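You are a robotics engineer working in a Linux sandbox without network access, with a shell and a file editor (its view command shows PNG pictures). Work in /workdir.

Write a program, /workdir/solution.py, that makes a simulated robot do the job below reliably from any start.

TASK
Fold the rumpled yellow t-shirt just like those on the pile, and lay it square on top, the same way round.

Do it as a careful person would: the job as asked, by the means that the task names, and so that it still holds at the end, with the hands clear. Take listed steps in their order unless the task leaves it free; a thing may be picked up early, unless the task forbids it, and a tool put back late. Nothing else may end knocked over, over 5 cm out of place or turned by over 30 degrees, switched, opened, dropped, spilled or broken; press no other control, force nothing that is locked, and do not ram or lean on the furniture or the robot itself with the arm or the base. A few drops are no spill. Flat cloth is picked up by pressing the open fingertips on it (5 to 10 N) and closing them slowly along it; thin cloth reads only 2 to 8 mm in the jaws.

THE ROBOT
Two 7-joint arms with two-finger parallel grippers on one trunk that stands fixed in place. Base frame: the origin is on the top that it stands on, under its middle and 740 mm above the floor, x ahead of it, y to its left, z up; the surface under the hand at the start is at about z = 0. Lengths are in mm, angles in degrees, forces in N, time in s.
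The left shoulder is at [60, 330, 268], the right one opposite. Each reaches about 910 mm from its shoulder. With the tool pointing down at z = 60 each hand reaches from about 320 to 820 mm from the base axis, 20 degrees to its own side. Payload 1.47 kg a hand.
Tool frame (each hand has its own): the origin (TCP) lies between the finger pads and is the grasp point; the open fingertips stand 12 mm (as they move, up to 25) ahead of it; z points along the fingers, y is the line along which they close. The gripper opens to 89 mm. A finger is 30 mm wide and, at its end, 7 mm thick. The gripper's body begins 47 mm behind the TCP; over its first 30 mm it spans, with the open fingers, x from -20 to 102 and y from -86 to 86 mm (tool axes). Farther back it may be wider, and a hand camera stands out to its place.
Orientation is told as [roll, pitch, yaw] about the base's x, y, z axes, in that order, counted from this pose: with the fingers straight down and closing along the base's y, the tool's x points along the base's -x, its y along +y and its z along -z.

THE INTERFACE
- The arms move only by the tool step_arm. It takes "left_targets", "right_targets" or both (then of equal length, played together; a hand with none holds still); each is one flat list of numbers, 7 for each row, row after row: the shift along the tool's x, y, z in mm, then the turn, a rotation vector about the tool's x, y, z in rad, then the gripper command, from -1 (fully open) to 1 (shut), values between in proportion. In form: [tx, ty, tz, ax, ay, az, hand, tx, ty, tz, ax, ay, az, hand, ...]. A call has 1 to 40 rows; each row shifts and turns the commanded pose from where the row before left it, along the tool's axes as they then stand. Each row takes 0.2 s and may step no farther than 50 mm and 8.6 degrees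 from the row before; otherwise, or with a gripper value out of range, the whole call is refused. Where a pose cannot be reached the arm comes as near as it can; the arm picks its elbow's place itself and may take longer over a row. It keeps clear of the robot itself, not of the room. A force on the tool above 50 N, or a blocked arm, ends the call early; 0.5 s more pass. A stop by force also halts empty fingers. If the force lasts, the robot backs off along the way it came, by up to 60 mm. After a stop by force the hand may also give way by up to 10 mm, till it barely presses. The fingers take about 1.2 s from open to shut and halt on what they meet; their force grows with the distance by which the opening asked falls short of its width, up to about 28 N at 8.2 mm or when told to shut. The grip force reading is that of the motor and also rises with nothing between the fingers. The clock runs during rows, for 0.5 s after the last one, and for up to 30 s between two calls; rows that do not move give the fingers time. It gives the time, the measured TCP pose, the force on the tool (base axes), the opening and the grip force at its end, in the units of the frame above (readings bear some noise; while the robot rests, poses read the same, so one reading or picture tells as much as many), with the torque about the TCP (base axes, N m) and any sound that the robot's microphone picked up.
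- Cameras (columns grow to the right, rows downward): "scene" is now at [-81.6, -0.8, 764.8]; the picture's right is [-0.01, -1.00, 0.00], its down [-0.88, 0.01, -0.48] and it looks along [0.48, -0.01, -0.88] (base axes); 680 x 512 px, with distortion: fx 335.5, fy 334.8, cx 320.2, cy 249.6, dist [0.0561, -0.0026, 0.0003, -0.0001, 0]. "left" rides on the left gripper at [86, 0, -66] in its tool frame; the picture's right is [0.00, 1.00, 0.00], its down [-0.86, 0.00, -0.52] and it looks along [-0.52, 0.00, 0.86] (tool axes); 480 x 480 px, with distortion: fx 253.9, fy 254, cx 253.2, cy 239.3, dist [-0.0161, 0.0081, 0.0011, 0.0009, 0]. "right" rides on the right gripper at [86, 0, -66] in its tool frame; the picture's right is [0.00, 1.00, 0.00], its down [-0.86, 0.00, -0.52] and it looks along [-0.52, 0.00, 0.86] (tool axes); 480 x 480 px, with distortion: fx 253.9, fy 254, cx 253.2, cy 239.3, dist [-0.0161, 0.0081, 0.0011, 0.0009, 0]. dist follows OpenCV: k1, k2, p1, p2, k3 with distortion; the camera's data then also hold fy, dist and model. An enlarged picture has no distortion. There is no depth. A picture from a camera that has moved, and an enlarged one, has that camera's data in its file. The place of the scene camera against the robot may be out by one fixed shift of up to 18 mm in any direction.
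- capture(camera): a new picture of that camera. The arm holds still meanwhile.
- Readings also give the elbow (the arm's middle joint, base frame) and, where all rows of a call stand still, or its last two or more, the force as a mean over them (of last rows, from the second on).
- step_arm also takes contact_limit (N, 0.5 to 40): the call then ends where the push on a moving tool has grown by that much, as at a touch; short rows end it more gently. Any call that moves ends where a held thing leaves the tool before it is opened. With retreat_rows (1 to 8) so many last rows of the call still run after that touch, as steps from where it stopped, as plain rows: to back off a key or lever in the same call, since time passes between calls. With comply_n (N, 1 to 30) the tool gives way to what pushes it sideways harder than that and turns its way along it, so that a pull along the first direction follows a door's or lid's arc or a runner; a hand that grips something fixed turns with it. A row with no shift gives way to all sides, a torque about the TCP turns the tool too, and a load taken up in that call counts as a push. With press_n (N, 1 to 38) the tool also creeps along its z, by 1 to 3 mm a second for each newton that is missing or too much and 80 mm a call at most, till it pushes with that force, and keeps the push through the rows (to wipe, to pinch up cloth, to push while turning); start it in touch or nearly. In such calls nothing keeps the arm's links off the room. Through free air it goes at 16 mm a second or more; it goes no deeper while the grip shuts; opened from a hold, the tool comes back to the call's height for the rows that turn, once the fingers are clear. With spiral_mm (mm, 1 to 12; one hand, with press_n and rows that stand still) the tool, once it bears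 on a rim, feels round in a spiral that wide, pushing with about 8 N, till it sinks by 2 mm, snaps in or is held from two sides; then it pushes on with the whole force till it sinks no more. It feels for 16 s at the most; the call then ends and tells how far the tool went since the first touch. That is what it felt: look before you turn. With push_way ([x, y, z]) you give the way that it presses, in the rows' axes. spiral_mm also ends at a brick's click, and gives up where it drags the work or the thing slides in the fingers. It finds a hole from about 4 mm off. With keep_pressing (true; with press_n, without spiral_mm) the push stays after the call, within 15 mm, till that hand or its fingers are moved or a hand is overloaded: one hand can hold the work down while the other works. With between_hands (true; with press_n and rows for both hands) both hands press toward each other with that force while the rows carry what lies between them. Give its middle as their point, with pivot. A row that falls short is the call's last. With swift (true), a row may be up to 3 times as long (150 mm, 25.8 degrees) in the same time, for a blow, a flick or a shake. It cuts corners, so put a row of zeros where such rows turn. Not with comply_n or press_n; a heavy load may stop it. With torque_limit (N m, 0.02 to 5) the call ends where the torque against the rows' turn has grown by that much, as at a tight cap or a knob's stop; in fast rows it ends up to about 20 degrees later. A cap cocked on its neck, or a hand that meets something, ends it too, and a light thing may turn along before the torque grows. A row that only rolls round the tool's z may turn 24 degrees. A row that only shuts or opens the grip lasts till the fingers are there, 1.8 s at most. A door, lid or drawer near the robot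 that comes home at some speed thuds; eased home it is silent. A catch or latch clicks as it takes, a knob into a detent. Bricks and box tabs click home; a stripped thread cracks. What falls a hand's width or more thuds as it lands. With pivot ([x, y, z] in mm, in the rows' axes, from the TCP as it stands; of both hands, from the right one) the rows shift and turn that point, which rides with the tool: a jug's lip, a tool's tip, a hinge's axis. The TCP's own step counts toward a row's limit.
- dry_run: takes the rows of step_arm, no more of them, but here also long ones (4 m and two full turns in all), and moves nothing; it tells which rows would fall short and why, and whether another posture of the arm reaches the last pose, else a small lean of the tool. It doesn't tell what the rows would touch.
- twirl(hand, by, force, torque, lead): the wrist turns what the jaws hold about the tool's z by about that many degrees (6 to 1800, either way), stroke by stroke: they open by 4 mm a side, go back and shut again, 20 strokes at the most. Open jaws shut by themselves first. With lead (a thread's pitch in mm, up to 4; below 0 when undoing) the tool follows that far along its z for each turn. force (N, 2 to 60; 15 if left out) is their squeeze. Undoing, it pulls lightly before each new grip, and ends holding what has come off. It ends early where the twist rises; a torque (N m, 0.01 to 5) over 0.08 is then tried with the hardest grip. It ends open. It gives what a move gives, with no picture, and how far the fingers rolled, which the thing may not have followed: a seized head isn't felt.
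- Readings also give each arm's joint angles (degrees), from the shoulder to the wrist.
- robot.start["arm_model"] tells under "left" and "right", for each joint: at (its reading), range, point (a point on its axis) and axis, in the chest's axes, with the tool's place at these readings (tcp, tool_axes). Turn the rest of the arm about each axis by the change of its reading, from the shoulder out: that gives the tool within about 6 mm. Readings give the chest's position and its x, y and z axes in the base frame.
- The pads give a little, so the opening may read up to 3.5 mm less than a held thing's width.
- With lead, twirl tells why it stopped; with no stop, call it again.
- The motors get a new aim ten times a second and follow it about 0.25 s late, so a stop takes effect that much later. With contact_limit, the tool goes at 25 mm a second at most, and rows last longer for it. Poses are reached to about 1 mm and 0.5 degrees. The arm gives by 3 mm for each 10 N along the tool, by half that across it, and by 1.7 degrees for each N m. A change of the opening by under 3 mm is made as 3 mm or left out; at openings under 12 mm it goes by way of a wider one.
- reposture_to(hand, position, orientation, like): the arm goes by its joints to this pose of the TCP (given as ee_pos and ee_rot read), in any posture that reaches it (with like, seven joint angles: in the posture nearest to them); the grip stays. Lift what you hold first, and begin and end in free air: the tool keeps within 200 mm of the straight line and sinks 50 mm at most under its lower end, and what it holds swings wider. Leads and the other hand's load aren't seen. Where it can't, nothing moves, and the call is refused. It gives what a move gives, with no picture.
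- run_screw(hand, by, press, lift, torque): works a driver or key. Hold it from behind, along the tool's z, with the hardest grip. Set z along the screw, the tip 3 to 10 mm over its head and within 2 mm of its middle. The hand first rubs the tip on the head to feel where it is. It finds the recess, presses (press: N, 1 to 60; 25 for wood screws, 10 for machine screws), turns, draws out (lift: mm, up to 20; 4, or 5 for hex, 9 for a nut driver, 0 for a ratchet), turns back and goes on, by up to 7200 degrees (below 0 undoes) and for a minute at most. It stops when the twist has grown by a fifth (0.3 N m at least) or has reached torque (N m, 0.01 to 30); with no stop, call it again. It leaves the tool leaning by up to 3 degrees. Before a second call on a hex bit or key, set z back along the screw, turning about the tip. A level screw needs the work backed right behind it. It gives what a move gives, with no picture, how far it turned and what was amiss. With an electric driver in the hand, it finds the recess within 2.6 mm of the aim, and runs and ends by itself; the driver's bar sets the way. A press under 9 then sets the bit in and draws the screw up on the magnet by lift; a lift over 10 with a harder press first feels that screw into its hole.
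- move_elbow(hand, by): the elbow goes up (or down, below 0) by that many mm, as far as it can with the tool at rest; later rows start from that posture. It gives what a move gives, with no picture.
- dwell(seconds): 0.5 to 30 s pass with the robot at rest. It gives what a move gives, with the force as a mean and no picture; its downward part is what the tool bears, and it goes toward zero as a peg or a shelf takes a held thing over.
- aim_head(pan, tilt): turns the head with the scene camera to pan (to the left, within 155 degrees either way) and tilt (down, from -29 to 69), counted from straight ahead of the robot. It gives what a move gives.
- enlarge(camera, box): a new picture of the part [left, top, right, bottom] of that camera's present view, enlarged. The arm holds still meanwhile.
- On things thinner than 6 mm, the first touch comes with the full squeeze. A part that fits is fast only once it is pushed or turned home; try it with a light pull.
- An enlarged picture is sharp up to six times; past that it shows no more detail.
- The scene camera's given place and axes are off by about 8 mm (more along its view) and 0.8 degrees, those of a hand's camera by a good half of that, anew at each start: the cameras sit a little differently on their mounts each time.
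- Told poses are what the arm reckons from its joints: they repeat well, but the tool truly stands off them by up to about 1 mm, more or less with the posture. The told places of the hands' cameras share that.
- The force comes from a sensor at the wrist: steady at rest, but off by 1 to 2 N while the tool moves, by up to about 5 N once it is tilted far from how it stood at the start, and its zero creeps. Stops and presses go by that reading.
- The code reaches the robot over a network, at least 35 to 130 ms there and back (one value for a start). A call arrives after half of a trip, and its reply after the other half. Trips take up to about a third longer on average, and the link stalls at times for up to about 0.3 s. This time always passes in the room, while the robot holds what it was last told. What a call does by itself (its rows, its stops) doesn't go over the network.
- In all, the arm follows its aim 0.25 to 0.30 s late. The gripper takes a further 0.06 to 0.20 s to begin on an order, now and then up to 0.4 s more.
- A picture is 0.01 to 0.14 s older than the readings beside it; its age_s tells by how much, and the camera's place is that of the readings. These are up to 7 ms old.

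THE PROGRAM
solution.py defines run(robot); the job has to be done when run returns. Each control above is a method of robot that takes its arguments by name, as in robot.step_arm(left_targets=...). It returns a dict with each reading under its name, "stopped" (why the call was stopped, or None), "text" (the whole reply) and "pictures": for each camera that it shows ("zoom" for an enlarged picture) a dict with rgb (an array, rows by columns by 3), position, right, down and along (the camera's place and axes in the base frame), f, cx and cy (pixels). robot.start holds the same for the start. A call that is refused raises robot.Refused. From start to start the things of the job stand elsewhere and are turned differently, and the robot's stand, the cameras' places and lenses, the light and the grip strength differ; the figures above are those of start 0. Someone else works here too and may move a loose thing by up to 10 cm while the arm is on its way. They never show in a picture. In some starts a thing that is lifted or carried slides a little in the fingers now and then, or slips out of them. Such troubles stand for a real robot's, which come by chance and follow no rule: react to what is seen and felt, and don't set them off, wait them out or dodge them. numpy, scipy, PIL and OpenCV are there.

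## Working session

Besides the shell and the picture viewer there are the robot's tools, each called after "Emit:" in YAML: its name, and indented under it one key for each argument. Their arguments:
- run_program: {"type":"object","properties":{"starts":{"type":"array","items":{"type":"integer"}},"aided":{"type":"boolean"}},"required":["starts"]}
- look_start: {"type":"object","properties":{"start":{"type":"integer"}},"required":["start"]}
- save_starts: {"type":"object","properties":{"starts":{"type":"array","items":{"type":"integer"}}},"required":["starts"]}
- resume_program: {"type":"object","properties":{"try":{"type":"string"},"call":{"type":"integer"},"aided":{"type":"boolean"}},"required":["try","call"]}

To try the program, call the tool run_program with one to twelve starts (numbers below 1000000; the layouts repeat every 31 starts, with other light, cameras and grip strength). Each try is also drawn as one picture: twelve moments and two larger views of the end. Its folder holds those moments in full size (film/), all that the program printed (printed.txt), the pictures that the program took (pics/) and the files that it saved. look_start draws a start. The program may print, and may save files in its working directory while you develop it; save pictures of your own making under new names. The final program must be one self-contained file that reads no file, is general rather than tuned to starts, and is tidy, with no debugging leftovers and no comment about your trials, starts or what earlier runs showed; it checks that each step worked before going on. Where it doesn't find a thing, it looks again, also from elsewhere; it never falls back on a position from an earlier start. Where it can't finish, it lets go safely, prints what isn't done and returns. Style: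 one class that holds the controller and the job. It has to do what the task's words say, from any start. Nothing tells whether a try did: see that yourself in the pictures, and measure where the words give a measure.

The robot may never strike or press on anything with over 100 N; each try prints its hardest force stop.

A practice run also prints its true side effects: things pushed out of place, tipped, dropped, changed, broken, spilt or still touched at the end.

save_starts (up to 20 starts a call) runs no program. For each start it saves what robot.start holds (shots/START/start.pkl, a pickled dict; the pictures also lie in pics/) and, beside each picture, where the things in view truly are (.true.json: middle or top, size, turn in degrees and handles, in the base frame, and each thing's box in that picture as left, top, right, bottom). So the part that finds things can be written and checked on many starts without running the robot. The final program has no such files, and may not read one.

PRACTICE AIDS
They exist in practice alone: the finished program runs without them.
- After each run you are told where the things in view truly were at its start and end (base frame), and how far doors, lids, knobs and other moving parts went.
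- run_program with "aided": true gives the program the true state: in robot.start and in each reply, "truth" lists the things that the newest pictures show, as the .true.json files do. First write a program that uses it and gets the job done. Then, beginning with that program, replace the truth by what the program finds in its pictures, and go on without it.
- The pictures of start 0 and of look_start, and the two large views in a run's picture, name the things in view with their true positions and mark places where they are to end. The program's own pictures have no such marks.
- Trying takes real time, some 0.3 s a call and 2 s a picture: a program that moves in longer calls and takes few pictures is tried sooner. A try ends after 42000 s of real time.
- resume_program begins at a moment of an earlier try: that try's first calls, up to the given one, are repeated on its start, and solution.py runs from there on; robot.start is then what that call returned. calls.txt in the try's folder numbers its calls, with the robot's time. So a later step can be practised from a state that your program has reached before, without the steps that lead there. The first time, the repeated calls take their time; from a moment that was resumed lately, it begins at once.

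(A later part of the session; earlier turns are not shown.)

```bash
cd /workdir/dev; cat job.py
```

```text
    def edges(self, cloth, shirt, stations):
        """The cloth's edges at each distance from the hem: the left one under 1, the right one under -1."""
        across = np.arange(-300, 301.0)
        points = np.stack(np.meshgrid(stations, across, indexing="ij"), -1)
        inside = self.lookup(cloth, placed(points, shirt[:2], shirt[2])) > 0.5
        return {1: across[::-1][inside[:, ::-1].argmax(1)], -1: across[inside.argmax(1)]}

    def hem_corner(self, cloth, shirt, side):
        """The tip and direction of the cloth's corner at one end of the hem."""
        points = local(self.outline(cloth), shirt[:2], shirt[2])
        score = points @ unit(135 * side) - 2 * np.maximum(length(points - SHIRT_SIDE[0] * side) - 70, 0)
        return placed(points[score > score.max() - 3].mean(0), shirt[:2], shirt[2]), shirt[2] + 135 * side

    def outermost(self, cloth, shirt, side, station):
        """Where one side of the shirt can be pinched farthest out, at about that distance from the hem."""
        points = local(self.grid[self.inside_by(cloth) > 18], shirt[:2], shirt[2])
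        score = side * points[:, 1] - 0.02 * (points[:, 0] - station) ** 2
        return points[score > score.max() - 2].mean(0)

    def free_tips(self, cloth):
        """The tips of the cloth that are in plain sight and away from the hands."""
        hidden = self.hidden()
        return [tip for tip in self.tips(cloth) if not self.lookup(hidden, tip[0] + 10 * unit(tip[1]))
                and all(length(tip[0] - self.pose[hand][:2]) > 70 for hand in HANDS if self.holds(hand))]

    def find_hem(self, cloth):
        """Seek a straight edge of the hem's length between square corners, one of which may be in a hand.

        Returns the corner (tip, direction) that each hand has to take for both to hold the hem, or None.
        """
        depth, hidden = self.inside_by(cloth), self.hidden()
        square = [tip[:2] for tip in self.free_tips(cloth) if tip[2] < 120]
        pairs = [(a[0], b[0], 308, dict(zip(HANDS, sorted((a, b), key=lambda tip: -tip[0][1]))))
                 for a, b in itertools.combinations(square, 2)]
        pairs += [(tip[0], self.pose[hand][:2], 284, {OTHER[hand]: tip})
                  for tip in square for hand in HANDS if self.holds(hand)]
        best, least = None, 1.0
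        for a, b, expected, corners in pairs:
            between = np.linspace(a, b, 21)[2:-2]
            astray = np.abs(self.lookup(depth, between)) * (self.lookup(hidden, between) < 0.5)
            skew = max(abs(abs(wrap(direction - bearing(a + b - 2 * tip))) - 133) for tip, direction in corners.values())
            flaws = np.array([abs(length(b - a) - expected) / 28, astray.max() / 16, skew / 19])
            flaw = 0.8 * flaws.max() + 0.2 * flaws.mean()
            if flaw < 1.4:
                self.note("hem?", a, b.round(), flaws.round(2))
            if flaw < least:
                best, least = corners, flaw
        return best

    def look(self, around):
        """Masks of the shirt and its daisy, from an enlarged picture that takes in the given points of the table."""
        picture = self.zoom(at_height(self.hull(around)[:, None] + 90 * unit(np.arange(0, 360, 45)), 0.0))
        cloth, daisy = self.see_shirt(picture)
        self.note("look", picture)
        if cloth.sum() * CELL ** 2 < 12000:
            raise Lost("the shirt is not where it was laid")
        return cloth, daisy

    def search(self, find):
        """What find(picture) gives; where that is None, it is tried with the head and the empty hands turned aside."""
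        found = find(self.capture())
        if found is None:
            for pan, y in ((-25, 160), (25, 160), (0, 560)):
                self.move({hand: self.goal(hand, [340, y * SIDE[hand]]) for hand in HANDS}, 80)
                found = find(self.aim(pan))
                if found is not None:
                    break
            self.park()
            self.aim(0)
        return found

    def locate_shirt(self):
        """The mask of the shirt, wherever on the table it lies, or None."""
        def find(picture):
            cloth, _ = self.see_shirt(picture)
            return self.look(self.grid[cloth])[0] if cloth.sum() * CELL ** 2 > 14000 else None

        return self.search(find)

    def see_pile(self, picture):
        rough = self.find_pile(picture, PILE_TOP)
        if rough is None:
            return None
        picture = self.zoom(at_height(rough[:2] + 200 * unit(np.arange(0, 360, 45)), PILE_TOP))
        self.note("pile picture", picture)
        return self.find_pile(picture, PILE_TOP)

    def locate_pile(self):
        """Find the pile, also after it has been moved, and map the room round it."""
        pile = self.search(self.see_pile)
        if pile is None:
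            raise GiveUp("the pile is not in sight") if self.pile is None else Lost("the pile is covered")
        self.pile = pile
        self.map_room()

    def watch_pile(self):
        """Follow the pile if someone has moved it."""
        picture = self.capture()
        rough = self.find_pile(picture, PILE_TOP)
        if rough is not None and length(rough[:2] - self.pile[:2]) > 25:
            pile = self.see_pile(picture)
            if pile is not None:
                self.pile = pile
                self.map_room()

    # -------------------------------------------------------------- planning
    # A frame is [x, y, direction]. Cloth that is laid out trails from the frame's origin along its
    # direction. Its way is 1 if the left hand is on the frame's left, else -1.

    def map_room(self):
        """Maps of how much room there is for cloth and for each hand, on the table and high above it."""
        self.from_pile = -self.inside_by(self.fill(placed(FOLDED_OUTLINE * PILE_SIZE, self.pile[:2], self.pile[2])))
        from_post = length(self.grid - [30, 0])
        radius = {hand: length(self.grid - SHOULDER[hand]) for hand in HANDS}
        self.clear = np.minimum.reduce([self.from_pile - 20, from_post - 70, radius["left"] - 80, radius["right"] - 80,
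                                        self.grid[..., 0] - 60])
        self.room = np.minimum.reduce([self.clear, self.table + 5, -self.inside_by(self.pile_shadow(4.0, 10))])
        for hand in HANDS:
            self.aloft[hand] = np.minimum.reduce([radius[OTHER[hand]] - 210, from_post - 135, radius[hand] - 165,
                                                  0.6 * (790 - radius[hand]), self.grid[..., 0] - 100])
            self.ease[hand] = np.minimum.reduce([self.aloft[hand], self.from_pile - 55, self.table - 15])
        self.way = min((1, -1), key=lambda way: max(
            length(placed([0, 50 * way * SIDE[hand]], self.pile[:2], self.pile[2]) - SHOULDER[hand]) for hand in HANDS))
        self.stage = self.place_to_drape(480, 280)

    @staticmethod
    def arms_apart(points):
        """How far apart the arms are, seen from above, with the hands at these points; negative if they cross."""
        gaps, crossed = [], True
        for hand in HANDS:
            reach = points[hand] - SHOULDER[hand]
            other = local(points[OTHER[hand]], SHOULDER[hand], bearing(reach))
            gaps.append(np.hypot(np.maximum(other[..., 0] - length(reach), 0), other[..., 1]))
            crossed = crossed & (SIDE[hand] * other[..., 1] > 0)
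        return np.minimum(*gaps) * np.where(crossed, -1, 1)

    def best_place(self, liked, turns, margins):
        """The frame, facing liked plus one of the turns, that leaves the most room; and what its lack of room costs.

        margins(at, apart) lists the margins. at(map, points) is the map's least value at points of the
        frame, and apart(points) is the room between the arms with each hand at its point.
        """
        origins = self.grid[100:420:6, 160:641:6].reshape(-1, 2)
        best = None
        for turn in turns:
            def at(plan, points):
                cells = np.round((placed(points, origins[:, None], liked + turn) - PLAN_CORNER) / CELL).astype(int)
                return plan[tuple(np.clip(cells[..., i], 0, PLAN_SHAPE[i] - 1) for i in (0, 1))].min(-1)

            def apart(points):
                return self.arms_apart({hand: placed(points[hand], origins, liked + turn) for hand in HANDS}) - 110

            values = np.array(margins(at, apart))
            cost = (np.maximum(45 - values, 0) ** 2 + 6 * np.minimum(values, 0) ** 2).sum(0)
            cost += 0.01 * origins[:, 1] ** 2 + 0.5 * turn ** 2
            i = np.argmin(cost)
            if best is None or cost[i] < best[1]:
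                best = np.r_[origins[i], liked + turn], cost[i], values[:, i]
        self.note("place", best[0], round(best[1]), best[2].round())
        return best[:2]

    def place_to_draw(self, hand):
        """Where one hand can drag the hanging shirt out, from the frame's origin along its direction."""
        from_other = length(self.grid - self.parked(OTHER[hand])[:2]) - 190
        return self.best_place(90 * SIDE[hand], np.arange(-60, 61, 15), lambda at, apart: [
            at(self.room, [[x, y] for x in (-30, 100, 200) for y in (-100, 100)]), at(self.clear, [[300, 0]]) + 25,
            at(self.aloft[hand], [[0, 0]]) - 70, at(self.aloft[hand], [[DRAW, 0]]) - 30, at(from_other, [[0, 0]]),
            at(self.ease[OTHER[hand]], [[40, -60], [40, 60]]) - 30, apart({hand: [DRAW, 0], OTHER[hand]: [60, 0]})])[0]

    def place_to_drape(self, width, drop):
        """Where the hands can lay the stretched shirt out and reach its far corners."""
        side = {hand: SIDE[hand] * width / 2 for hand in HANDS}
        return self.best_place(0, np.arange(-40, 41, 10), lambda at, apart: [
            at(self.room, cover([[0, width / 2], [drop, width / 3], [drop, -width / 3], [0, -width / 2]])),
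            *(at(self.ease[hand], [[0, side[hand]]]) - 10 for hand in HANDS),
            *(at(self.ease[hand], [[drop - 20, 0.6 * side[hand]]]) for hand in HANDS),
            *(at(self.aloft[hand], [[drop + 50, side[hand]]]) + 20 for hand in HANDS)])[0]

    def place_to_swap(self, way):
        """Where, and on what bend, the hem can be put down so that either hand reaches either of its corners."""
        def place(liked):
            def margins(at, apart):
                values = [at(self.room, cover([[0, 150], [130, 150], [130, -150], [0, -150]])),
                          at(self.clear, [[SWAP_RUN - 80, y] for y in (-120, 0, 120)]) + 20]
                for x, line, plan in ((14, 90 * way, self.ease), (14, -90 * way, self.ease),
                                      (SWAP_RUN, 90 * way + bend, self.aloft)):
                    points = {hand: [x, 0] + 145 * SIDE[hand] * unit(line) for hand in HANDS}
                    values += [apart(points), *(at(plan[hand], [points[hand]]) for hand in HANDS)]
                return values

            bend = wrap(90 - liked - 90 * way) / 2
            return *self.best_place(liked, np.arange(-24, 25, 6), margins), bend

        frame, _, bend = min(place(90), place(-90), key=lambda choice: choice[1])
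        return frame, bend

    def place_to_fold(self):
        """Where the shirt can be laid face down and folded, so that turning it over brings it the pile's way round."""
        def margins(at, apart):
            values = [at(self.room, cover(SHIRT * [1, 0.9])), at(self.room, SHIRT) + 25,
                      at(self.clear, [[470, t] for t in (-170, 0, 170)]) + 25]
            for hand in HANDS:
                side = -self.way * SIDE[hand]
                values += [at(self.ease[hand], [[14, 145 * side], [40, 58 * side]]),
                           at(self.ease[hand], [np.multiply(BUNDLE_GRIP, [1, side])]) - 20,
                           at(self.aloft[hand], [[SHIRT_DROP + 20, 145 * side]]) + 20]
                arcs = np.array([[[30, 142], [30, 60]], [[SLEEVE, 195], [SLEEVE, 10]]]) * [1, side]
                values.append(np.maximum(*(np.minimum.reduce(
                    [at(self.ease[one], arc) for one, arc in zip(order, arcs)]
                    + [apart(dict(zip(order, arcs[:, end]))) for end in (0, 1)]) for order in (HANDS, HANDS[::-1]))))
            return values

        return self.best_place(90 + 90 * self.way, np.arange(-48, 49, 8), margins)[0]

    # -------------------------------------------------------------- handling

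    def headings(self, hand, point, direction):
        """The headings at which the jaws close across direction and both fingertips meet the table."""
        arm = bearing(point - SHOULDER[hand])
        lean = length(self.reach_lean(hand, np.r_[point, TIP, 0, 0, 0]))
        slack = np.degrees(np.arcsin(min(1, 5 / max(lean, 1))))
        twists = wrap(direction - arm + np.array([0, 180]))
        twists += np.clip(wrap(2 * twists) / 2, -slack, slack) - wrap(2 * twists) / 2
        return [arm + twist for twist in twists if abs(twist) < TWIST + 12]

    def facing(self, hand, point, direction, start=None):
        """The heading, reached by the shorter turn, at which the held corner points in direction."""
        heading = (self.pose[hand] if start is None else start)[3]
        arm = bearing(np.asarray(point) - SHOULDER[hand])
        return np.clip(heading + wrap(direction - self.outward[hand] - heading), arm - TWIST, arm + TWIST)

    def tip_pose(self, hand, point, height, heading, lean=(0, 0), opening=0):
        """The pose that brings the fingertips to a point and height."""
        pose = np.r_[point, height + TIP, heading, lean, opening]
        for _ in range(2):
            pose[:3] = np.r_[point, height] - TIP * self.attitude(hand, pose[None])[0].apply([0, 0, 1])
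        return pose

    def grip_pose(self, hand, point, heading, lean=(0, 0), level=0):
        """The pose in which the open fingertips stand just over cloth that lies on a level."""
        return self.tip_pose(hand, point, level + 6 + 0.27 * length(lean), heading, lean, PINCH)

    def ranked(self, options):
        """All pairings of the hands' possible paths, as (cost, paths), first those that suit the arms best.

        Each hand's options are (how much it is disliked, path).
        """
        def rated(hand, dislike, path):
            wound = max(abs(self.twist(hand, pose)) for pose in path)
            cost = (dislike + 0.2 * wound + 4 * max(wound - TWIST, 0) + 0.06 * abs(path[0][3] - self.pose[hand][3])
                    + 4 * max(40 - self.lookup(self.aloft[hand], path[0][:2]), 0))
            return cost, path, np.array([self.arm_balls(hand, pose) for pose in path])

        choices = []
        for left, right in itertools.product(*([rated(hand, *option) for option in options.get(hand, [(0, [self.pose[hand]])])]
                                               for hand in HANDS)):
            gaps = self.clearance(left[2], right[2])
            cost = left[0] + right[0] + max(25 - gaps.min(), 0) + 4 * np.maximum(5 - gaps, 0).sum()
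            choices.append((cost, {hand: option[1] for hand, option in zip(HANDS, (left, right)) if hand in options}))
< truncated lines 261-415 >
...d: [poses[hand] for poses in stages] for hand in HANDS}, [46, 70, 80, 70])
        self.move(self.pair(middle, 520, line, 570), 5, contact_limit=3)
        if not all(self.holds(hand) for hand in HANDS):
            raise Lost("the shirt slipped out of the fingers")
        drop, face_near = self.see_hanging()
        return drop, -1 if face_near else 1

    def lay(self, frame, way, drop, run, splay, bend=0):
        """Drag the hanging shirt down over the table, from run ahead of the frame's origin back to it.

        The hands start turned by bend, and end with the held corners turned outward by splay.
        """
        width, line = self.span() - 8, frame[2] + 90 * way
        stages = self.swing(placed([run, 0], frame[:2], frame[2]), max(drop + 70, 380), line + bend, width)
        for x, z, share in ((run, drop + 20, 0), (170, 180, 0.6), (35, TIP + 24, 1), (0, TIP + 11, 1)):
            stages.append(self.pair(placed([x, 0], frame[:2], frame[2]), z, line + bend * x / run, width,
                                    way * share * splay, stages[-1]))
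        self.carry({hand: [poses[hand] for poses in stages] for hand in HANDS}, [60, 60, 55, 40, 34, 34, 20])

    def drape(self, drop):
        """Lay the stretched shirt out and take its hem if that shows, else the tip that trails farthest."""
        drop = np.clip(drop, 240, 450)
        frame = self.place_to_drape(self.span(), drop - 30)
        self.lay(frame, 1, drop, drop + 40, 20)
        cloth, _ = self.look(placed([[x, y] for x in (0, 340) for y in (-240, 240)], frame[:2], frame[2]))
        corners = self.find_hem(cloth)
        if corners is None:
            tips = self.free_tips(cloth)
            if not tips:
                raise Lost("no corner of the shirt lies free")
            tip = max(tips, key=lambda tip: local(tip[0], frame[:2], frame[2])[0] - 0.7 * tip[2])
            corners = {min(HANDS, key=lambda hand: length(tip[0] - self.pose[hand][:2])): tip[:2]}
        self.release(list(corners))
        self.take_corners(corners)

    def lay_by_hem(self, frame, way, run, bend=0):
        """Lay the shirt out by its hem and let go. Returns its mask and that of its daisy."""
        self.lay(np.r_[placed([14, 0], frame[:2], frame[2]), frame[2]], way, SHIRT_DROP, run, 40, bend)
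        self.release()
        self.park()
        self.watch_pile()
        return self.look(placed(SHIRT, frame[:2], frame[2]))

    def swap_hands(self, way):
        """Put the hem down crosswise and take each of its corners with the other hand."""
        frame, bend = self.place_to_swap(way)
        cloth, _ = self.lay_by_hem(frame, way, SWAP_RUN, bend)
        self.take_corners({hand: self.hem_corner(cloth, frame, -way * SIDE[hand]) for hand in HANDS})

    def lay_face_down(self):
        """Lay the shirt out to be folded. Returns its mask and frame, or None after taking it up by its sleeves."""
        frame = self.place_to_fold()
        cloth, daisy = self.lay_by_hem(frame, -self.way, SHIRT_DROP + 15)
        shirt, matched = self.match_shirt(cloth, frame)
        trunk = [[s, t] for s in range(45, 400, 12) for t in range(-110, 111, 10)]
        covered = self.lookup(cloth, placed(trunk, shirt[:2], shirt[2])).mean()
        self.note("flat", shirt.round(), round(matched, 2), round(covered, 3), daisy.sum() * CELL ** 2)
        if matched > 0.7 and covered > 0.99 and daisy.sum() * CELL ** 2 < 1500:
            return cloth, shirt
        sides = {hand: -self.way * SIDE[hand] for hand in HANDS}
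        self.take_corners({hand: (placed(self.outermost(cloth, shirt, side, SLEEVE) + [0, 20 * side], shirt[:2], shirt[2]),
                                  shirt[2] + 90 * side) for hand, side in sides.items()})
        return None

    def spread(self):
        """Change grips until the hands hold the hem, and lay the shirt flat on its face. Returns its mask and frame."""
        self.draw_out(self.take_tip())
        drapes = 0
        for _ in range(9):
            drop, way = self.hold_up()
            if not (255 < self.span() < 332 and drop > 380):
                drapes += 1
                if drapes > 3:
                    break
                self.drape(drop)
            elif way != self.way:
                self.swap_hands(way)
            else:
                flat, drapes = self.lay_face_down(), 0
                if flat:
                    return flat
        raise Lost("the shirt does not come to lie flat")

    # --------------------------------------------------------------- folding

    def fold_side(self, cloth, shirt, side, creases):
        """Carry a hem corner and a sleeve over a crease, given by its two ends. Returns the shirt's new mask."""
        outward = unit(shirt[2] + 90 * side)
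        flaps = []
        for station, direction, stretch in ((20, 135, -3), (SLEEVE, 90, 3)):
            s, t = self.outermost(cloth, shirt, side, station)
            run = 2 * side * (t - np.interp(s, CREASE_ENDS, creases)) - CURL
            if run < 25:
                raise Lost("a side of the shirt does not lie spread out")
            height = 0.42 * run + 10
            arc = [(placed([s + stretch, t - side * share * run], shirt[:2], shirt[2]), z, turn) for share, z, turn in
                   ((0.1, 0.6 * height + 8, 0.1), (0.5, height, 0.5), (0.85, 0.6 * height + 8, 0.9), (1, 17, 1))]
            flaps.append((placed([s, t], shirt[:2], shirt[2]), shirt[2] + side * direction, arc))
            self.note("flap", side, round(s), round(t), round(run))
        choices = []
        for order in (HANDS, HANDS[::-1]):
            options = {hand: [(50 - lean, [self.grip_pose(hand, point, heading)] + [
                self.tip_pose(hand, place, z, heading, turn * lean * outward) for place, z, turn in arc])
                for heading in self.headings(hand, point, direction) for lean in (50, 35, 20, 0)]
                for hand, (point, direction, arc) in zip(order, flaps)}
            choices += self.ranked(options)[:1]
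        cost, paths = min(choices, key=lambda choice: choice[0])
        self.note("side", side, round(cost), {hand: path[-1].round().tolist() for hand, path in paths.items()})
        self.pinch({hand: path[0] for hand, path in paths.items()})
        self.carry({hand: path[1:] for hand, path in paths.items()}, 26)
        self.withdraw(40)
        return self.look(placed(SHIRT, shirt[:2], shirt[2]))[0]

    def folded_edge(self, cloth, shirt, side):
        """Where a folded side runs at the two ends of its crease."""
        stations = np.arange(70.0, 391, 20)
        edge = self.edges(cloth, shirt, stations)[side]
        line = np.polyfit(stations, edge, 1)
        self.note("edge", side, edge.astype(int).tolist(), np.polyval(line, CREASE_ENDS).round())
        if np.abs(edge - np.polyval(line, stations)).max() > 20 or np.abs(side * edge - SIDE_CREASE).max() > 42:
            raise Lost("a side did not stay folded")
        return np.polyval(line, CREASE_ENDS)

    def fold_sides(self, cloth, shirt):
        """Fold both sides in. Returns the mask and the frame of the strip that is left."""
        cloth = self.fold_side(cloth, shirt, 1, [SIDE_CREASE] * 2)
        shift = np.clip(self.folded_edge(cloth, shirt, 1) - SIDE_CREASE, -20, 20) * [1, 0.5]
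        cloth = self.fold_side(cloth, shirt, -1, shift - SIDE_CREASE)
        left, right = (self.folded_edge(cloth, shirt, side) for side in (1, -1))
        hem, collar = placed(np.c_[CREASE_ENDS, (left + right) / 2], shirt[:2], shirt[2])
        direction = shirt[2] + wrap(bearing(collar - hem) - shirt[2])
        last = np.percentile(local(self.grid[cloth], hem, direction)[:, 0], 99.95)
        self.note("strip", direction.round(1), round(last + CREASE_ENDS[0]), (left - right).round())
        if np.abs(left - right - 180).max() > 45:
            raise Lost("the folded sides did not leave an even strip")
        return cloth, np.r_[placed([last - COLLAR, 0], hem, direction), direction]

    def unwound(self, hand, point, heading):
        """The heading, given up in part where it would wind the wrist far."""
        twist = heading - bearing(point - SHOULDER[hand])
        return heading - np.clip(twist - np.clip(twist, -138, 138), -18, 18)

    def side_by_side(self, frame, way, grip, lean, level, route):
        """The paths on which the hands pinch the strip, grip to either side of a frame's origin, and carry it.

        route(lean) lists the stages, each as (frame, how far along it, height, lean along it), for a last lean.
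        """
        options = {hand: [] for hand in HANDS}
        for hand in HANDS:
            side = way * SIDE[hand]
            point = placed([0, side * grip], frame[:2], frame[2])
            for heading, spread, last in itertools.product(self.headings(hand, point, frame[2] + 90), (10, 22),
                                                           (45, 30, 15, 0)):
                path = [self.grip_pose(hand, point, self.unwound(hand, point, heading),
                                       placed([lean, -side * spread], 0, frame[2]), level)]
                for stage, x, z, tilt in route(last):
                    place = placed([x, side * (grip + 1)], stage[:2], stage[2])
                    path.append(self.tip_pose(hand, place, z, self.unwound(hand, place, heading + stage[2] - frame[2]),
                                              placed([tilt, -side * spread], 0, stage[2])))
                options[hand].append((spread - last + 35, path))
        choices = self.ranked(options)
        cost, paths = next((choice for choice in choices[:12] if self.reaches(choice[1])), choices[0])
        self.note("pair", round(cost), {hand: path[-1].round().tolist() for hand, path in paths.items()})
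        return paths

    def reaches(self, paths):
        """Whether a dry run finds the paths free."""
        rows = {hand: np.array([self.goal(hand, z=path[0][2] + 75, start=path[0]), *path]) for hand, path in paths.items()}
        text = self.robot.dry_run(**{hand + "_targets": self.targets(hand, poses) for hand, poses in rows.items()})["text"]
        self.note("dry", text[:200])
        return "short by" not in text

    def fold_hem(self, cloth, strip):
        """Carry the hem over to the shoulders. Returns the frame of the bundle at its collar's tips."""
        points = local(self.grid[cloth], strip[:2], strip[2])
        hem = max(np.percentile(points[np.abs(points[:, 1] - t) < 15, 0], 0.5) for t in (-58, 58))
        frame = np.r_[placed([hem + 26, 0], strip[:2], strip[2]), strip[2]]
        run = HEM_GOAL - hem - 26
        self.note("hem", round(hem))
        paths = self.side_by_side(frame, -self.way, 58, 0, 3, lambda lean: [
            (frame, share * run, z, -turn * lean) for share, z, turn in
            ((0.08, 55, 0), (0.35, 0.38 * run, 0.2), (0.65, 0.38 * run, 0.6), (0.87, 75, 0.9), (1, 26, 1))])
        self.pinch({hand: path[0] for hand, path in paths.items()})
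        self.carry({hand: path[1:] for hand, path in paths.items()}, 32)
        self.withdraw(44)
        cloth, _ = self.look(placed([[s, t] for s in (170, COLLAR) for t in (-70, 70)], strip[:2], strip[2]))
        points = local(self.grid[cloth], strip[:2], strip[2])
        (first, right), (last, left) = np.percentile(points, [0.3, 99.7], axis=0)
        self.note("bundle", round(first), round(last), round(right), round(left))
        if abs(last - first - 225) > 45 or left - right > 235:
            raise Lost("the folded shirt is not of the pile's size")
        return strip

    def stack(self, strip):
        """Lift the folded shirt by its shoulders and lay it on the pile, its fold first and its face up."""
        self.locate_pile()
        start = np.r_[placed([BUNDLE_GRIP[0], 0], strip[:2], strip[2]), strip[2] + 180]
        pile = np.r_[self.pile[:2], start[2] + wrap(self.pile[2] - start[2])]
        top = self.pile[3]

        def route(lean):
            touch, end = 0.3 * lean - 112, 50
            lifted, above = (np.r_[placed([x, 0], frame[:2], frame[2]), frame[2]] for frame, x in ((start, 150), (pile, touch)))
            return ([(start, 0, 55, 10), (start, 95, 165, 0), (lifted, 0, top + 235, 0)]
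                    + [(lifted + share * (above - lifted), 0, top + 235, -0.45 * share * lean) for share in (0.5, 1)]
                    + [(pile, touch, top + 178, -0.45 * lean), (pile, 0.44 * touch + 0.56 * end, top + 112, -0.8 * lean),
                       (pile, end, top + 24, -lean)])

        paths = self.side_by_side(start, self.way, BUNDLE_GRIP[1], 10, 10, route)
        self.pinch({hand: path[0] for hand, path in paths.items()})
        self.over_pile = True
        self.carry({hand: path[1:6] for hand, path in paths.items()}, [26, 36, 36, 36, 30])
        self.note("carried")
        self.carry({hand: path[6:] for hand, path in paths.items()}, [20, 24, 22])
        self.note("carried")
        self.withdraw(50)

    def check_stack(self):
        """See that the shirt's daisy lies over the pile's, and that no cloth sticks out."""
        picture = self.zoom(at_height(self.pile[:2] + 230 * unit(np.arange(0, 360, 45)), PILE_TOP))
        self.note("pile picture", picture)
        top = self.pile + [0, 0, 0, FOLDED_HEIGHT]
        yellow, white, heart = self.colours(self.plan_view(picture, top[3]))
        offsets = [local(daisy, top[:2], top[2]) + [DAISY_OFFSET, 0] for daisy in self.find_daisies(white, heart)]
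        beyond = -self.inside_by(self.fill(self.pile_outline(top)))
        cloth = self.largest(self.despeckled(yellow) & ~self.hidden(top[3]))
        self.note("laid", np.round(offsets), [(d, (cloth & (beyond > d)).sum() * CELL ** 2) for d in (10, 15, 20, 25, 30)])
        if not offsets or np.abs(offsets).max(1).min() > 35:
            raise Lost("the shirt does not lie square on the pile")
        if (cloth & (beyond > 30)).sum() * CELL ** 2 > 100:
            raise Lost("cloth sticks out of the pile")

    # ------------------------------------------------------------------- job

    def prepare(self):
        for hand in HANDS:
            self.set_posture(hand)
        self.aim(0)
        self.calibrate()
        self.park()
        self.find_table(self.capture())
        self.locate_pile()

    def work(self):
        self.prepare()
        for _ in range(ATTEMPTS):
            try:
                self.stack(self.fold_hem(*self.fold_sides(*self.spread())))
                self.check_stack()
                return
            except Lost as trouble:
                print(f"Starting over: {trouble}.")
                self.put_down()
            if self.reading["clock"] > LAST_START:
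                break
        raise GiveUp("it could not be folded neatly")

    def run(self):
        try:
            self.work()
        except (GiveUp, self.robot.Refused) as reason:
            print(f"The shirt is not folded on the pile: {reason}.")
            if any(self.holds(hand) for hand in self.pose):
                self.put_down()
```

```bash
cd /workdir/dev; sed -n 258,420p job.py
```

```text
            gaps = self.clearance(left[2], right[2])
            cost = left[0] + right[0] + max(25 - gaps.min(), 0) + 4 * np.maximum(5 - gaps, 0).sum()
            choices.append((cost, {hand: option[1] for hand, option in zip(HANDS, (left, right)) if hand in options}))
        return sorted(choices, key=lambda choice: choice[0])

    def pinch(self, poses):
        """Set the open fingertips on the cloth, press, and close them slowly along it."""
        paths = {}
        for hand, pose in poses.items():
            hover = pose[2] + 75
            paths[hand] = [self.clear_of_cloth(hand, hover), self.goal(hand, z=hover, start=pose),
                           self.goal(hand, z=pose[2] + 14, start=pose), pose]
        self.travel(paths, [60, 100, 36, 14])
        for _ in range(3):
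            rows = {hand: [self.goal(hand, z=self.pose[hand][2] - 0.2 * (i % 2 == 0), opening=share * self.pose[hand][6])
                           for i, share in enumerate((1, 1, 0.8, 0.6, 0.4, 0.2, 0, 0, 0))] for hand in poses}
            if not self.move(rows, press_n=7):
                break
            for hand in poses:
                self.pose[hand][6] = self.reading[hand + "_gripper_width"]
        for hand in poses:
            self.pose[hand][6] = 0
        if not all(self.holds(hand) for hand in poses):
            raise Lost("a pinch caught nothing")

    def clear_of_cloth(self, hand, z):
        """The pose at which a hand is at least at height z, and no nearer to its arm's base than is safe there."""
        offset = self.pose[hand][:2] - SHOULDER[hand]
        point = SHOULDER[hand] + offset * max(1, 175 / length(offset))
        return self.goal(hand, point, max(z, self.pose[hand][2]))

    def carry(self, paths, steps=46):
        """A move at whose end these hands still have to hold the shirt."""
        self.travel(paths, steps, 35)
        if not all(self.holds(hand) for hand in paths):
            raise Lost("the shirt slipped out of the fingers")

    def release(self, hands=HANDS):
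        self.move({hand: self.goal(hand, opening=45) for hand in hands})

    def withdraw(self, opening):
        """Open the leaning hands a little and draw them back along their fingers, so that the fold stays put."""
        rise = {hand: opening / 2 * np.sin(np.radians(length(self.pose[hand][4:6]))) for hand in HANDS}
        self.move({hand: [self.goal(hand, z=self.pose[hand][2] + share * rise[hand], opening=opening)
                          for share in (0.5, 1, 1.01)] for hand in HANDS})
        back = {hand: self.pose[hand][:3] - 45 * self.command[hand][1].apply([0, 0, 1]) for hand in HANDS}
        self.move({hand: self.goal(hand, back[hand][:2], back[hand][2]) for hand in HANDS}, 20)
        self.park()

    def park(self, hands=HANDS):
        self.move({hand: [self.clear_of_cloth(hand, min(self.pose[hand][2] + 100, 250)), self.parked(hand)]
                   for hand in hands}, [50, 110])
        for hand in hands:
            joints = self.reading[hand + "_joint angles"]
            if max(abs(joints[0]), abs(joints[2])) > 50 or length(self.pose[hand][:3] - self.parked(hand)[:3]) > 30:
                self.set_posture(hand)

    def put_down(self):
        """Lay whatever is held on the free part of the table and take the hands away."""
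        holding = [hand for hand in HANDS if self.holds(hand)]
        if any(self.pose[hand][2] > 60 for hand in holding):
            idle = [hand for hand in HANDS if hand not in holding]
            if idle:
                self.release(idle)
                self.park(idle)
            width = np.clip(self.span(), 130, 300) if len(holding) == 2 else 0
            self.move({hand: [self.clear_of_cloth(hand, 330)] + [
                self.goal(hand, placed([x, SIDE[hand] * width / 2], self.stage[:2], self.stage[2]), z)
                for x, z in ((260, max(self.pose[hand][2], 330)), (60, 70))] for hand in holding})
        self.release()
        self.park()

    # ------------------------------------------------------------- spreading

    def take_corners(self, corners, level=0):
        """Pinch a corner (tip, direction) with each given hand, so that it can be turned away from the other hand."""
        points = {hand: corners[hand][0] if hand in corners else self.pose[hand][:2] for hand in HANDS}
        options = {}
        for hand, (tip, direction) in corners.items():
            away = bearing(tip - points[OTHER[hand]]) if len(corners) == 2 or self.holds(OTHER[hand]) else direction
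            turn = wrap(away - direction) + wrap(90 * SIDE[hand] - away)
            point = tip - 20 * unit(direction)
            options[hand] = [(lean, [self.grip_pose(hand, point, heading, -lean * unit(direction), level),
                                     self.goal(hand, [450, 150 * SIDE[hand]], 500, heading + turn, (0, 0))])
                             for heading in self.headings(hand, point, direction) for lean in (0, 20)]
        cost, paths = self.ranked(options)[0]
        self.note("take", {hand: np.round(path[0]).tolist() for hand, path in paths.items()}, round(cost))
        for hand, path in paths.items():
            self.outward[hand] = corners[hand][1] - path[0][3]
        self.pinch({hand: path[0] for hand, path in paths.items()})

    def take_tip(self):
        """Pinch the sharpest tip of the crumpled shirt. Returns the hand that holds it."""
        self.watch_pile()
        cloth = self.locate_shirt()
        if cloth is None:
            return self.take_off_pile()
        choices = [(angle + 0.5 * max(30 - self.lookup(self.ease[hand], tip), 0) + 0.05 * length(tip - SHOULDER[hand]),
                    hand, tip, direction) for tip, direction, angle in self.tips(cloth) for hand in HANDS
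                   if self.lookup(self.ease[hand], tip) > -45]
        if not choices:
            raise GiveUp("no corner of the shirt is within reach")
        _, hand, tip, direction = min(choices, key=lambda choice: choice[0])
        self.take_corners({hand: (tip, direction)})
        return hand

    def take_off_pile(self):
        """Pinch the shirt where it has been laid on the pile. Returns the hand that holds it."""
        if not self.over_pile:
            raise GiveUp("the shirt is not in sight")
        hand = min(HANDS, key=lambda hand: length(self.pile[:2] - SHOULDER[hand]))
        tip = placed([90, 50 * self.way * SIDE[hand]], self.pile[:2], self.pile[2])
        self.take_corners({hand: (tip, self.pile[2])}, self.pile[3] + FOLDED_HEIGHT + 10)
        return hand

    def draw_out(self, hand):
        """Hang the shirt from one hand, drag its lower end over the table and pinch that with the other."""
        *start, direction = self.place_to_draw(hand)
        top = self.goal(hand, start, 560, self.facing(hand, start, direction), (0, 0))
        self.carry({hand: [self.clear_of_cloth(hand, 240), top]}, 60)
        self.over_pile = False
        self.carry({hand: [self.goal(hand, placed([x, 0], start, direction), z) for x, z in ((15, 490), (DRAW, 250))]}, 36)
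        cloth, _ = self.look(placed([[x, y] for x in (-60, DRAW) for y in (-120, 120)], start, direction))
        tips = self.tips(cloth)
        if not tips:
            raise Lost("the shirt's lower end does not show")
        self.take_corners({OTHER[hand]: min(tips, key=lambda tip: tip[0] @ unit(direction) + 0.3 * tip[2])[:2]})

    def pair(self, middle, z, line, width, splay=0, start=None):
        """Poses of both hands, width apart on a line that runs from the right hand to the left."""
        poses = {}
        for hand in HANDS:
            point, last = middle + SIDE[hand] * width / 2 * unit(line), start and start[hand]
            heading = self.facing(hand, point, line - 90 + SIDE[hand] * (90 + splay), last)
            poses[hand] = self.goal(hand, point, z, heading, (0, 0))
        return poses

    def span(self):
        return length(self.measured("left")[0] - self.measured("right")[0])

    def swing(self, middle, z, line, width):
        """Poses that take both hands, width apart, to a line in three even stages."""
        left, right = (self.pose[hand][:3] for hand in HANDS)
        first = np.r_[(left + right)[:2] / 2, max(left[2], right[2], 110), bearing(left - right)]
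        last = np.r_[middle, z, 90 + wrap(line - 90)]
        first[3] = 90 + wrap(first[3] - 90)
        stages = []
        for share in (0.33, 0.67, 1):
            x, y, z, line = first + share * (last - first)
            stages.append(self.pair(np.array([x, y]), z, line, width, 0, stages[-1] if stages else None))
        return stages

    def hold_up(self):
        """Lift the shirt by both hands and draw it taut. Returns how far it hangs and the way that lays it face up."""
        middle, line = placed([200, 0], self.stage[:2], self.stage[2]), self.stage[2] + 90
        stages = [{hand: self.clear_of_cloth(hand, 70) for hand in HANDS}]
        stages += self.swing(middle, 520, line, max(self.span() - 15, 230))
        self.carry({hand: [poses[hand] for poses in stages] for hand in HANDS}, [46, 70, 80, 70])
        self.move(self.pair(middle, 520, line, 570), 5, contact_limit=3)
        if not all(self.holds(hand) for hand in HANDS):
            raise Lost("the shirt slipped out of the fingers")
        drop, face_near = self.see_hanging()
        return drop, -1 if face_near else 1
```

```bash
cd /workdir/dev; sed -n 322,370p core.py; cat k1.py; cat log.py exp.py; cat ed.py
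```

```text
    def lookup(plan, points):
        cells = (np.asarray(points, float) - PLAN_CORNER) / CELL
        return ndimage.map_coordinates(plan, cells.reshape(-1, 2).T, output=float, order=1,
                                       mode="nearest").reshape(cells.shape[:-1])

    @staticmethod
    def fill(polygon):
        mask = np.zeros(PLAN_SHAPE, np.uint8)
        cells = (np.asarray(polygon) - PLAN_CORNER)[:, ::-1] / CELL
        return cv2.fillPoly(mask, [np.round(cells * 16).astype(np.int32)], 1, shift=4) > 0

    @staticmethod
    def hull(points):
        return cv2.convexHull(np.asarray(points, np.float32))[:, 0].astype(float)

    @staticmethod
    def inside_by(mask):
        """Distance to the edge of a mask, positive inside."""
        inside, outside = (cv2.distanceTransform(m.astype(np.uint8), cv2.DIST_L2, 5) for m in (mask, ~mask))
        return np.clip(CELL * (inside - outside) - np.where(mask, 0.5, -0.5) * CELL, -2000, 2000)

    @staticmethod
    def largest(mask):
        labels, count = ndimage.label(mask)
        return labels == 1 + np.argmax(np.bincount(labels.ravel(), minlength=2)[1:]) if count else mask

    @staticmethod
    def despeckled(mask):
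        return cv2.morphologyEx(mask.astype(np.uint8), cv2.MORPH_OPEN, np.ones((3, 3), np.uint8)) > 0

    def hugged(self, mask, cloth):
        """The part of a mask that lies in the holes and narrow bays of the cloth."""
        return self.despeckled(mask & (self.inside_by(self.inside_by(cloth) > -60) > 52))

    def find_fingertips(self, hand, picture):
        """The pixel at which the end of the shut, black fingers shows, or None."""
        position, turn = self.measured(hand)
        across, ahead = np.meshgrid(np.arange(-75.0, 76), np.arange(-75.0, 76), indexing="ij")
        frame = turn.as_matrix()
        points = position + across[..., None] * frame[:, 0] + (ahead + TIP)[..., None] * frame[:, 2]
        light = np.log(self.resample(picture, points).max(-1).astype(np.float32) + 25)
        u, v = np.meshgrid(np.arange(-24, 25), np.arange(-26, 11), indexing="ij")
        finger = np.clip(np.maximum(np.abs(u) - 15, v) + 0.5, 0, 1).astype(np.float32)
        match = cv2.matchTemplate(light, finger, cv2.TM_CCOEFF_NORMED)
        row, column = np.unravel_index(np.argmax(match), match.shape)
        self.note("fingertip", hand, match.max(), row + 24 - 75, column + 26 - 75)
        if match.max() < 0.75:
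            return None
        return position + TIP * frame[:, 2], self.project(picture, points[row + 24, column + 26])
"""kinematic walk through every stage with ideal cloth"""
import sys,numpy as np,time,builtins
import kin,mock
from scipy.spatial.transform import Rotation as Rot
exec(open('/workdir/dev/core.py').read()+open('/workdir/dev/job.py').read())
class KM(mock.Mock):
    taut=500; stage=''; worst={}
    def step_arm(s,left_targets=None,right_targets=None,swift=False,contact_limit=None,press_n=None,**kw):
        A={h:np.array(v,float).reshape(-1,7) for h,v in(('left',left_targets),('right',right_targets)) if v is not None}
        k=3 if swift else 1
        assert len({len(a) for a in A.values()})==1
        for h,a in A.items():
            if not 1<=len(a)<=40 or np.linalg.norm(a[:,:3],axis=1).max()>50*k or np.degrees(np.linalg.norm(a[:,3:6],axis=1).max())>8.6*k or abs(a[:,6]).max()>1 or not np.isfinite(a).all(): raise mock.Refused('rows '+str(a))
        stop=None; short=set()
        for i in range(len(a)):
            for h,a in A.items():
                p,R=s.cmd[h]; p,R=p+R@a[i,:3],R@Rot.from_rotvec(a[i,3:6]).as_matrix()
                if press_n and i==0: p=p-[0,0,5]
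                s.cmd[h]=p,R
                q=s.q[h].copy(); q[2]*=.85; q,e,an=kin.ik(h,p,R,q,25); s.q[h]=q
                if e>3 or an>2:
                    if h not in short: s.issues.append((s.stage,'short',h[0],np.round(p).tolist(),round(e),round(an),np.round(q).astype(int).tolist()))
                    short.add(h); s.cur[h]=kin.fk(h,q)[:2]
                else: s.cur[h]=p,R
                s.w[h]=max((1-a[i,6])*44.4,4)
            s.clock+=.2
            if contact_limit and np.linalg.norm(s.cur['left'][0]-s.cur['right'][0])>s.taut: stop='taut'; break
        for h in short: s.cmd[h]=s.cur[h]
        s.clock+=.6
        return s.reading(stop)
class K(ShirtFolder):
    def note(s,*w):
        if w[0]=='move' and s.pile is not None:
            n=len(next(iter(w[1].values())))
            g=min(s.clearance(*[s.arm_balls(h,w[1][h][i] if h in w[1] else s.pose[h])[None] for h in HANDS])[0] for i in range(n)) if 'contact_limit' not in w[2] else 99
            if g<-8: s.robot.issues.append((s.robot.stage,'gap',round(g),{h[0]:np.round(p[-1]).astype(int).tolist() for h,p in w[1].items()}))
        if w[0] in('side','pair'): s.costs.append((w[-2],*[int(length(p[4:6])) for p in w[-1].values()]))
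    def see_hanging(s): return 450,False
    def look(s,a): return s.cloth,s.cloth
FULL=sys.argv[1]=='f'
for k in map(int,sys.argv[2:]):
    m=KM(k); s=K(m); s.costs=[]; s.prepare(); t=m.clock
    def st(n): m.stage=n
    try:
      if FULL:
        st('drape'); s.take_corners({h:(np.array([380,120.*SIDE[h]+s.stage[1]*.5]),90*SIDE[h]) for h in HANDS}); m.taut=455; s.hold_up()
        f=s.place_to_drape(455,250); s.lay(f,1,280,320,20); s.release(['left'])
        st('hem'); s.take_corners({'left':(placed([215,-35],f[:2],f[2]),f[2]+5)}); m.taut=300; s.hold_up()
        st('swap'); f,b=s.place_to_swap(-s.way); s.cloth=s.fill(placed(SHIRT,f[:2],f[2])); s.swap_hands(-s.way); s.hold_up()
        st('lay'); f=s.place_to_fold(); s.lay_by_hem(f,-s.way,SHIRT_DROP+15)
      else: f=s.place_to_fold()
      sh=SHIRT.copy(); sh[:,1]=sh[:,1].clip(-200,260); sh[:,0]=sh[:,0].clip(15,500); s.cloth=s.fill(placed(sh,f[:2],f[2]))
      st('side1'); s.fold_side(s.cloth,f,1,[88,88]); st('side2'); s.fold_side(s.cloth,f,-1,[-88,-88])
      sh[:,1]=sh[:,1].clip(-88,88); c=s.fill(placed(sh,f[:2],f[2])); sh[:,0]=sh[:,0].clip(220,500); s.cloth=s.fill(placed(sh,f[:2],f[2]))
      st('hemfold'); s.fold_hem(c,f)
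      st('stack'); s.stack(f)
    except Lost as e: m.issues.append((m.stage,'LOST',str(e)))
    print('==',k,'way',s.way,'t',round(t),round(m.clock),f.round(),s.costs)
    for i in m.issues: print('    ',*i)
    sys.stdout.flush()


import time,builtins,pickle
_log=open('log.txt','w')
def print(*a,**k):
    builtins.print(*a,file=_log,**k); _log.flush()
class Timeout(Exception): pass
class Logged(ShirtFolder):
    shots=0
    limit=260
    def note(s,*w):
        if w[0]=='move':
            L=s.reading
            print(f"t={L['clock']} {w[2] or ''} rows={len(next(iter(w[1].values())))} {'STOP '+L['stopped'][:90] if L['stopped'] else ''}")
            bad=False
            for h,p in w[1].items():
                m=length(s.measured(h)[0]-p[-1][:3]); bad|=m>9 and 'contact_limit' not in w[2]
                print('    ',h[0],np.round(p[-1]).astype(int).tolist(),'at',L[h+'_ee_pos'],'miss',round(m,1),'F',L[h+'_wrist_force'],'w',L[h+'_gripper_width'],L[h+'_finger_force'],'q',np.round(L[h+'_joint angles']).astype(int).tolist())
            T=[x for x in L['text'].split('\n') if x and not x.startswith(('left_','right_','clock','chest','head'))]
            if bad or any('short' in x or 'sound' in x or 'heard' in x for x in T): print('   TEXT',' | '.join(T)[:700])
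            if L['clock']>s.limit: raise Timeout()
        elif w[0]=='zoom': print('zoom')
        elif w[0]=='carried':
            p=(s.pose['left']+s.pose['right'])[:2]/2; s.zoom(at_height(p+170*unit(np.arange(0,360,45)),np.array([40,330]*4)))
        elif w[0] in('look','pile picture'):
            s.shots+=1; name=f"{'L' if w[0]=='look' else 'P'}{s.shots:02d}"; print('dump',name); s.dump(name,pic=w[1])
        else: print(*w)
    def check_stack(s):
        try: super().check_stack(); print('CHECK OK')
        except Lost as e: print('CHECK FAILED',e)
    def dump(s,name,**k):
        pickle.dump(dict(k,err=s.camera_error,wood=s.wood,pile=s.pile,pose=dict(s.pose),reading={a:b for a,b in s.reading.items() if a!='pictures'},scene={a:(b if a!='rgb' else b[:,:,:1]*0) for a,b in s.scene.items()},table=s.table.astype('f2')),open(name+'.pkl','wb'))


def run(robot):
    import traceback
    try: Logged(robot).run()
    except Timeout: print('TIMEOUT')
    except Exception: print(traceback.format_exc())
def edit(f,*pairs):
    s=open('/workdir/dev/'+f).read()
    for a,b in pairs:
        assert s.count(a)==1,(s.count(a),a)
        s=s.replace(a,b)
    open('/workdir/dev/'+f,'w').write(s)
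```

```bash
cd /workdir/dev; cat h1.py h2.py ld.py; cat mkres.py; ls ../runs | tail -20; ls ../runs/016_start127 ../runs/016_start127/pics | head -80
```

```text
import re,glob,pickle,sys,numpy as np,cv2
exec(open('core.py').read()+open('job.py').read())
import ld
D=[]
for r in sorted(glob.glob('../runs/016_start*')):
    last=None;hang=''
    for l in open(r+'/log.txt'):
        if l.startswith('dump L'): last=l.split()[1]
        if l.startswith('hanging'): hang=' '.join(l.split()[1:3])
        if l.startswith('match'):
            s,d=ld.load(f'{r}/{last}.pkl',ShirtFolder)
            cloth,daisy=s.see_shirt(d['pic'])
            c=s.grid[cloth].mean(0); im,px=ld.top(s,d['pic'],c,300,k=.55)
            D.append(dict(name=r[-3:]+last,hang=hang,cloth=cloth,hidden=s.hidden(),im=im,c=c,f=f'{r}/{last}.pkl'))
pickle.dump(D,open('/tmp/drapes.pkl','wb')); print(len(D))
import pickle,sys,numpy as np,cv2
exec(open('core.py').read()+open('job.py').read())
import ld
def hems(self,cloth):
    depth,hidden=self.inside_by(cloth),self.hidden()|self.pile_shadow(4.0,14)
    free=[tip for tip in self.tips(cloth) if not self.lookup(hidden,tip[0]+10*unit(tip[1]))]
    held=[(self.pose[h][:2],None,h) for h in HANDS if self.holds(h)]
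    free=[t for t in free if all(length(t[0]-h[0])>70 for h in held)]
    out=[]
    for a,b in itertools.combinations(free+held,2):
        if a[1] is None: continue
        d=length(b[0]-a[0]); line=bearing(b[0]-a[0])
        if not 250<d<350: continue
        P=np.linspace(a[0],b[0],21)[2:-2]; P=P[self.lookup(hidden,P)<.5]
        dep=self.lookup(depth,P)
        out.append((a,b,d,np.abs(dep).mean(),np.abs(dep).max(),abs(wrap(a[1]-line)),None if b[1] is None else abs(wrap(b[1]-line-180))))
    return free,held,out
ims=[]
for e in pickle.load(open('/tmp/drapes.pkl','rb')):
    s,d=ld.load(e['f'],ShirtFolder); im=e['im'].copy(); c=e['c']
    px=lambda p:tuple(np.round(np.array([300-(p[1]-c[1]),300-(p[0]-c[0])])*.55).astype(int).tolist())
    free,held,out=hems(s,e['cloth'])
    for t in free: cv2.circle(im,px(t[0]),3,(0,0,255),-1)
    for t in held: cv2.circle(im,px(t[0]),4,(255,0,0),-1)
    y=30
    for a,b,dd,m,mx,an,bn in out:
        if m>16: continue
        cv2.line(im,px(a[0]),px(b[0]),(0,255,0),1); cv2.putText(im,f"{dd:.0f} m{m:.0f} x{mx:.0f} a{a[2]:.0f}/{an:.0f}"+('' if bn is None else f" b{b[2]:.0f}/{bn:.0f}"),(3,y),0,.45,(255,255,255),1); y+=15
    cv2.putText(im,e['name']+' '+e['hang'],(3,13),0,.45,(255,255,0),1); ims.append(im)
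from mont import mont
n=int(sys.argv[1]); ims=ims[n*24:n*24+24]
while len(ims)%6: ims.append(ims[0]*0)
cv2.imwrite(f'/tmp/d{n}.png',np.vstack([np.hstack(ims[i:i+6]) for i in range(0,len(ims),6)]))
import pickle,numpy as np,cv2,sys
sys.path.insert(0,'/workdir/dev')
from core import *
class R: pass
def load(f,cls=ShirtFolder):
    d=pickle.load(open(f,'rb')); r=R(); r.start=dict(d['reading'],pictures={'scene':d['scene']})
    s=cls(r); s.camera_error=d['err']; s.wood=d['wood']; s.pile=d['pile']; s.pose=d['pose']; s.table=d['table'].astype(float)
    return s,d
def top(s,pic,c,half=300,z=4,k=1.5,ang=0):
    u,v=np.meshgrid(np.arange(half,-half,-1/k),np.arange(half,-half,-1/k),indexing='ij')
    P=placed(np.stack([u,v],-1),np.array(c,float),ang); im=np.ascontiguousarray(s.resample(pic,at_height(P,z))[...,::-1])
    def px(p):
        q=np.asarray(p,float)[...,:2]-c; return np.round(np.stack([half-q@unit(ang+90),half-q@unit(ang)],-1)*k).astype(int)
    return im,px
"""usage: mkres.py PKL script.py : builds solution.py for a resume with the state of that dump"""
import sys,pickle,numpy as np
d=pickle.load(open(sys.argv[1],'rb'))
state=f"STATE=dict(err={d['err'].tolist()},wood={d['wood'].tolist()},pile={d['pile'].tolist()})\n"
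boot='''
class Resumed(Logged):
    limit=2000
    def __init__(s,robot):
        st=robot.start; cap=robot.capture(camera='scene'); st.setdefault('pictures',{})['scene']=cap['pictures']['scene']
        super().__init__(robot); s.reading=robot.dwell(seconds=0.5)
        s.camera_error=np.array(STATE['err']); s.pile=np.array(STATE['pile'])
        for h in HANDS: s.adopt(h); s.pose[h][6]=s.reading[h+'_gripper_width'] if s.reading[h+'_gripper_width']>20 else 0
        s.find_table(s.scene); s.wood=np.array(STATE['wood']); s.map_room()
    def cam(s,*hands):
        for h in hands: s.robot.capture(camera=h)
def run(robot):
    import traceback
    try: Exp(robot).script()
    except Exception: print(traceback.format_exc())
'''
src=''.join(open('/workdir/dev/'+f).read() for f in('core.py','job.py','log.py'))+state+boot+open(sys.argv[2]).read()
open('/workdir/solution.py','w').write(src)
009_start7
009_start8
010_start30
011_start30
012_start30
013_start30
014_start0
015_start0
016_start125
016_start126
016_start127
016_start129
016_start132
016_start134
016_start140
016_start141
016_start144
016_start146
016_start150
016_start151
../runs/016_start127:
L02.pkl
L03.pkl
L04.pkl
L05.pkl
L06.pkl
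L07.pkl
L08.pkl
L09.pkl
L10.pkl
P01.pkl
P11.pkl
P12.pkl
calls.txt
film
film.png
log.txt
pics
printed.txt
solution.py

../runs/016_start127/pics:
000_left.json
000_left.png
000_right.json
000_right.png
000_scene.json
000_scene.png
005_scene.json
005_scene.png
007_zoom.json
007_zoom.png
009_zoom.json
009_zoom.png
012_zoom.json
012_zoom.png
014_scene.json
014_scene.png
015_scene.json
015_scene.png
016_zoom.json
016_zoom.png
017_scene.json
017_scene.png
018_scene.json
018_scene.png
019_zoom.json
019_zoom.png
026_zoom.json
026_zoom.png
033_zoom.json
033_zoom.png
039_zoom.json
039_zoom.png
046_zoom.json
046_zoom.png
049_zoom.json
049_zoom.png
057_zoom.json
057_zoom.png
062_scene.json
062_scene.png
063_zoom.json
063_zoom.png
069_zoom.json
069_zoom.png
075_scene.json
075_scene.png
076_zoom.json
076_zoom.png
082_zoom.json
082_zoom.png
087_scene.json
087_scene.png
088_zoom.json
088_zoom.png
096_zoom.json
096_zoom.png
106_zoom.json
106_zoom.png
```

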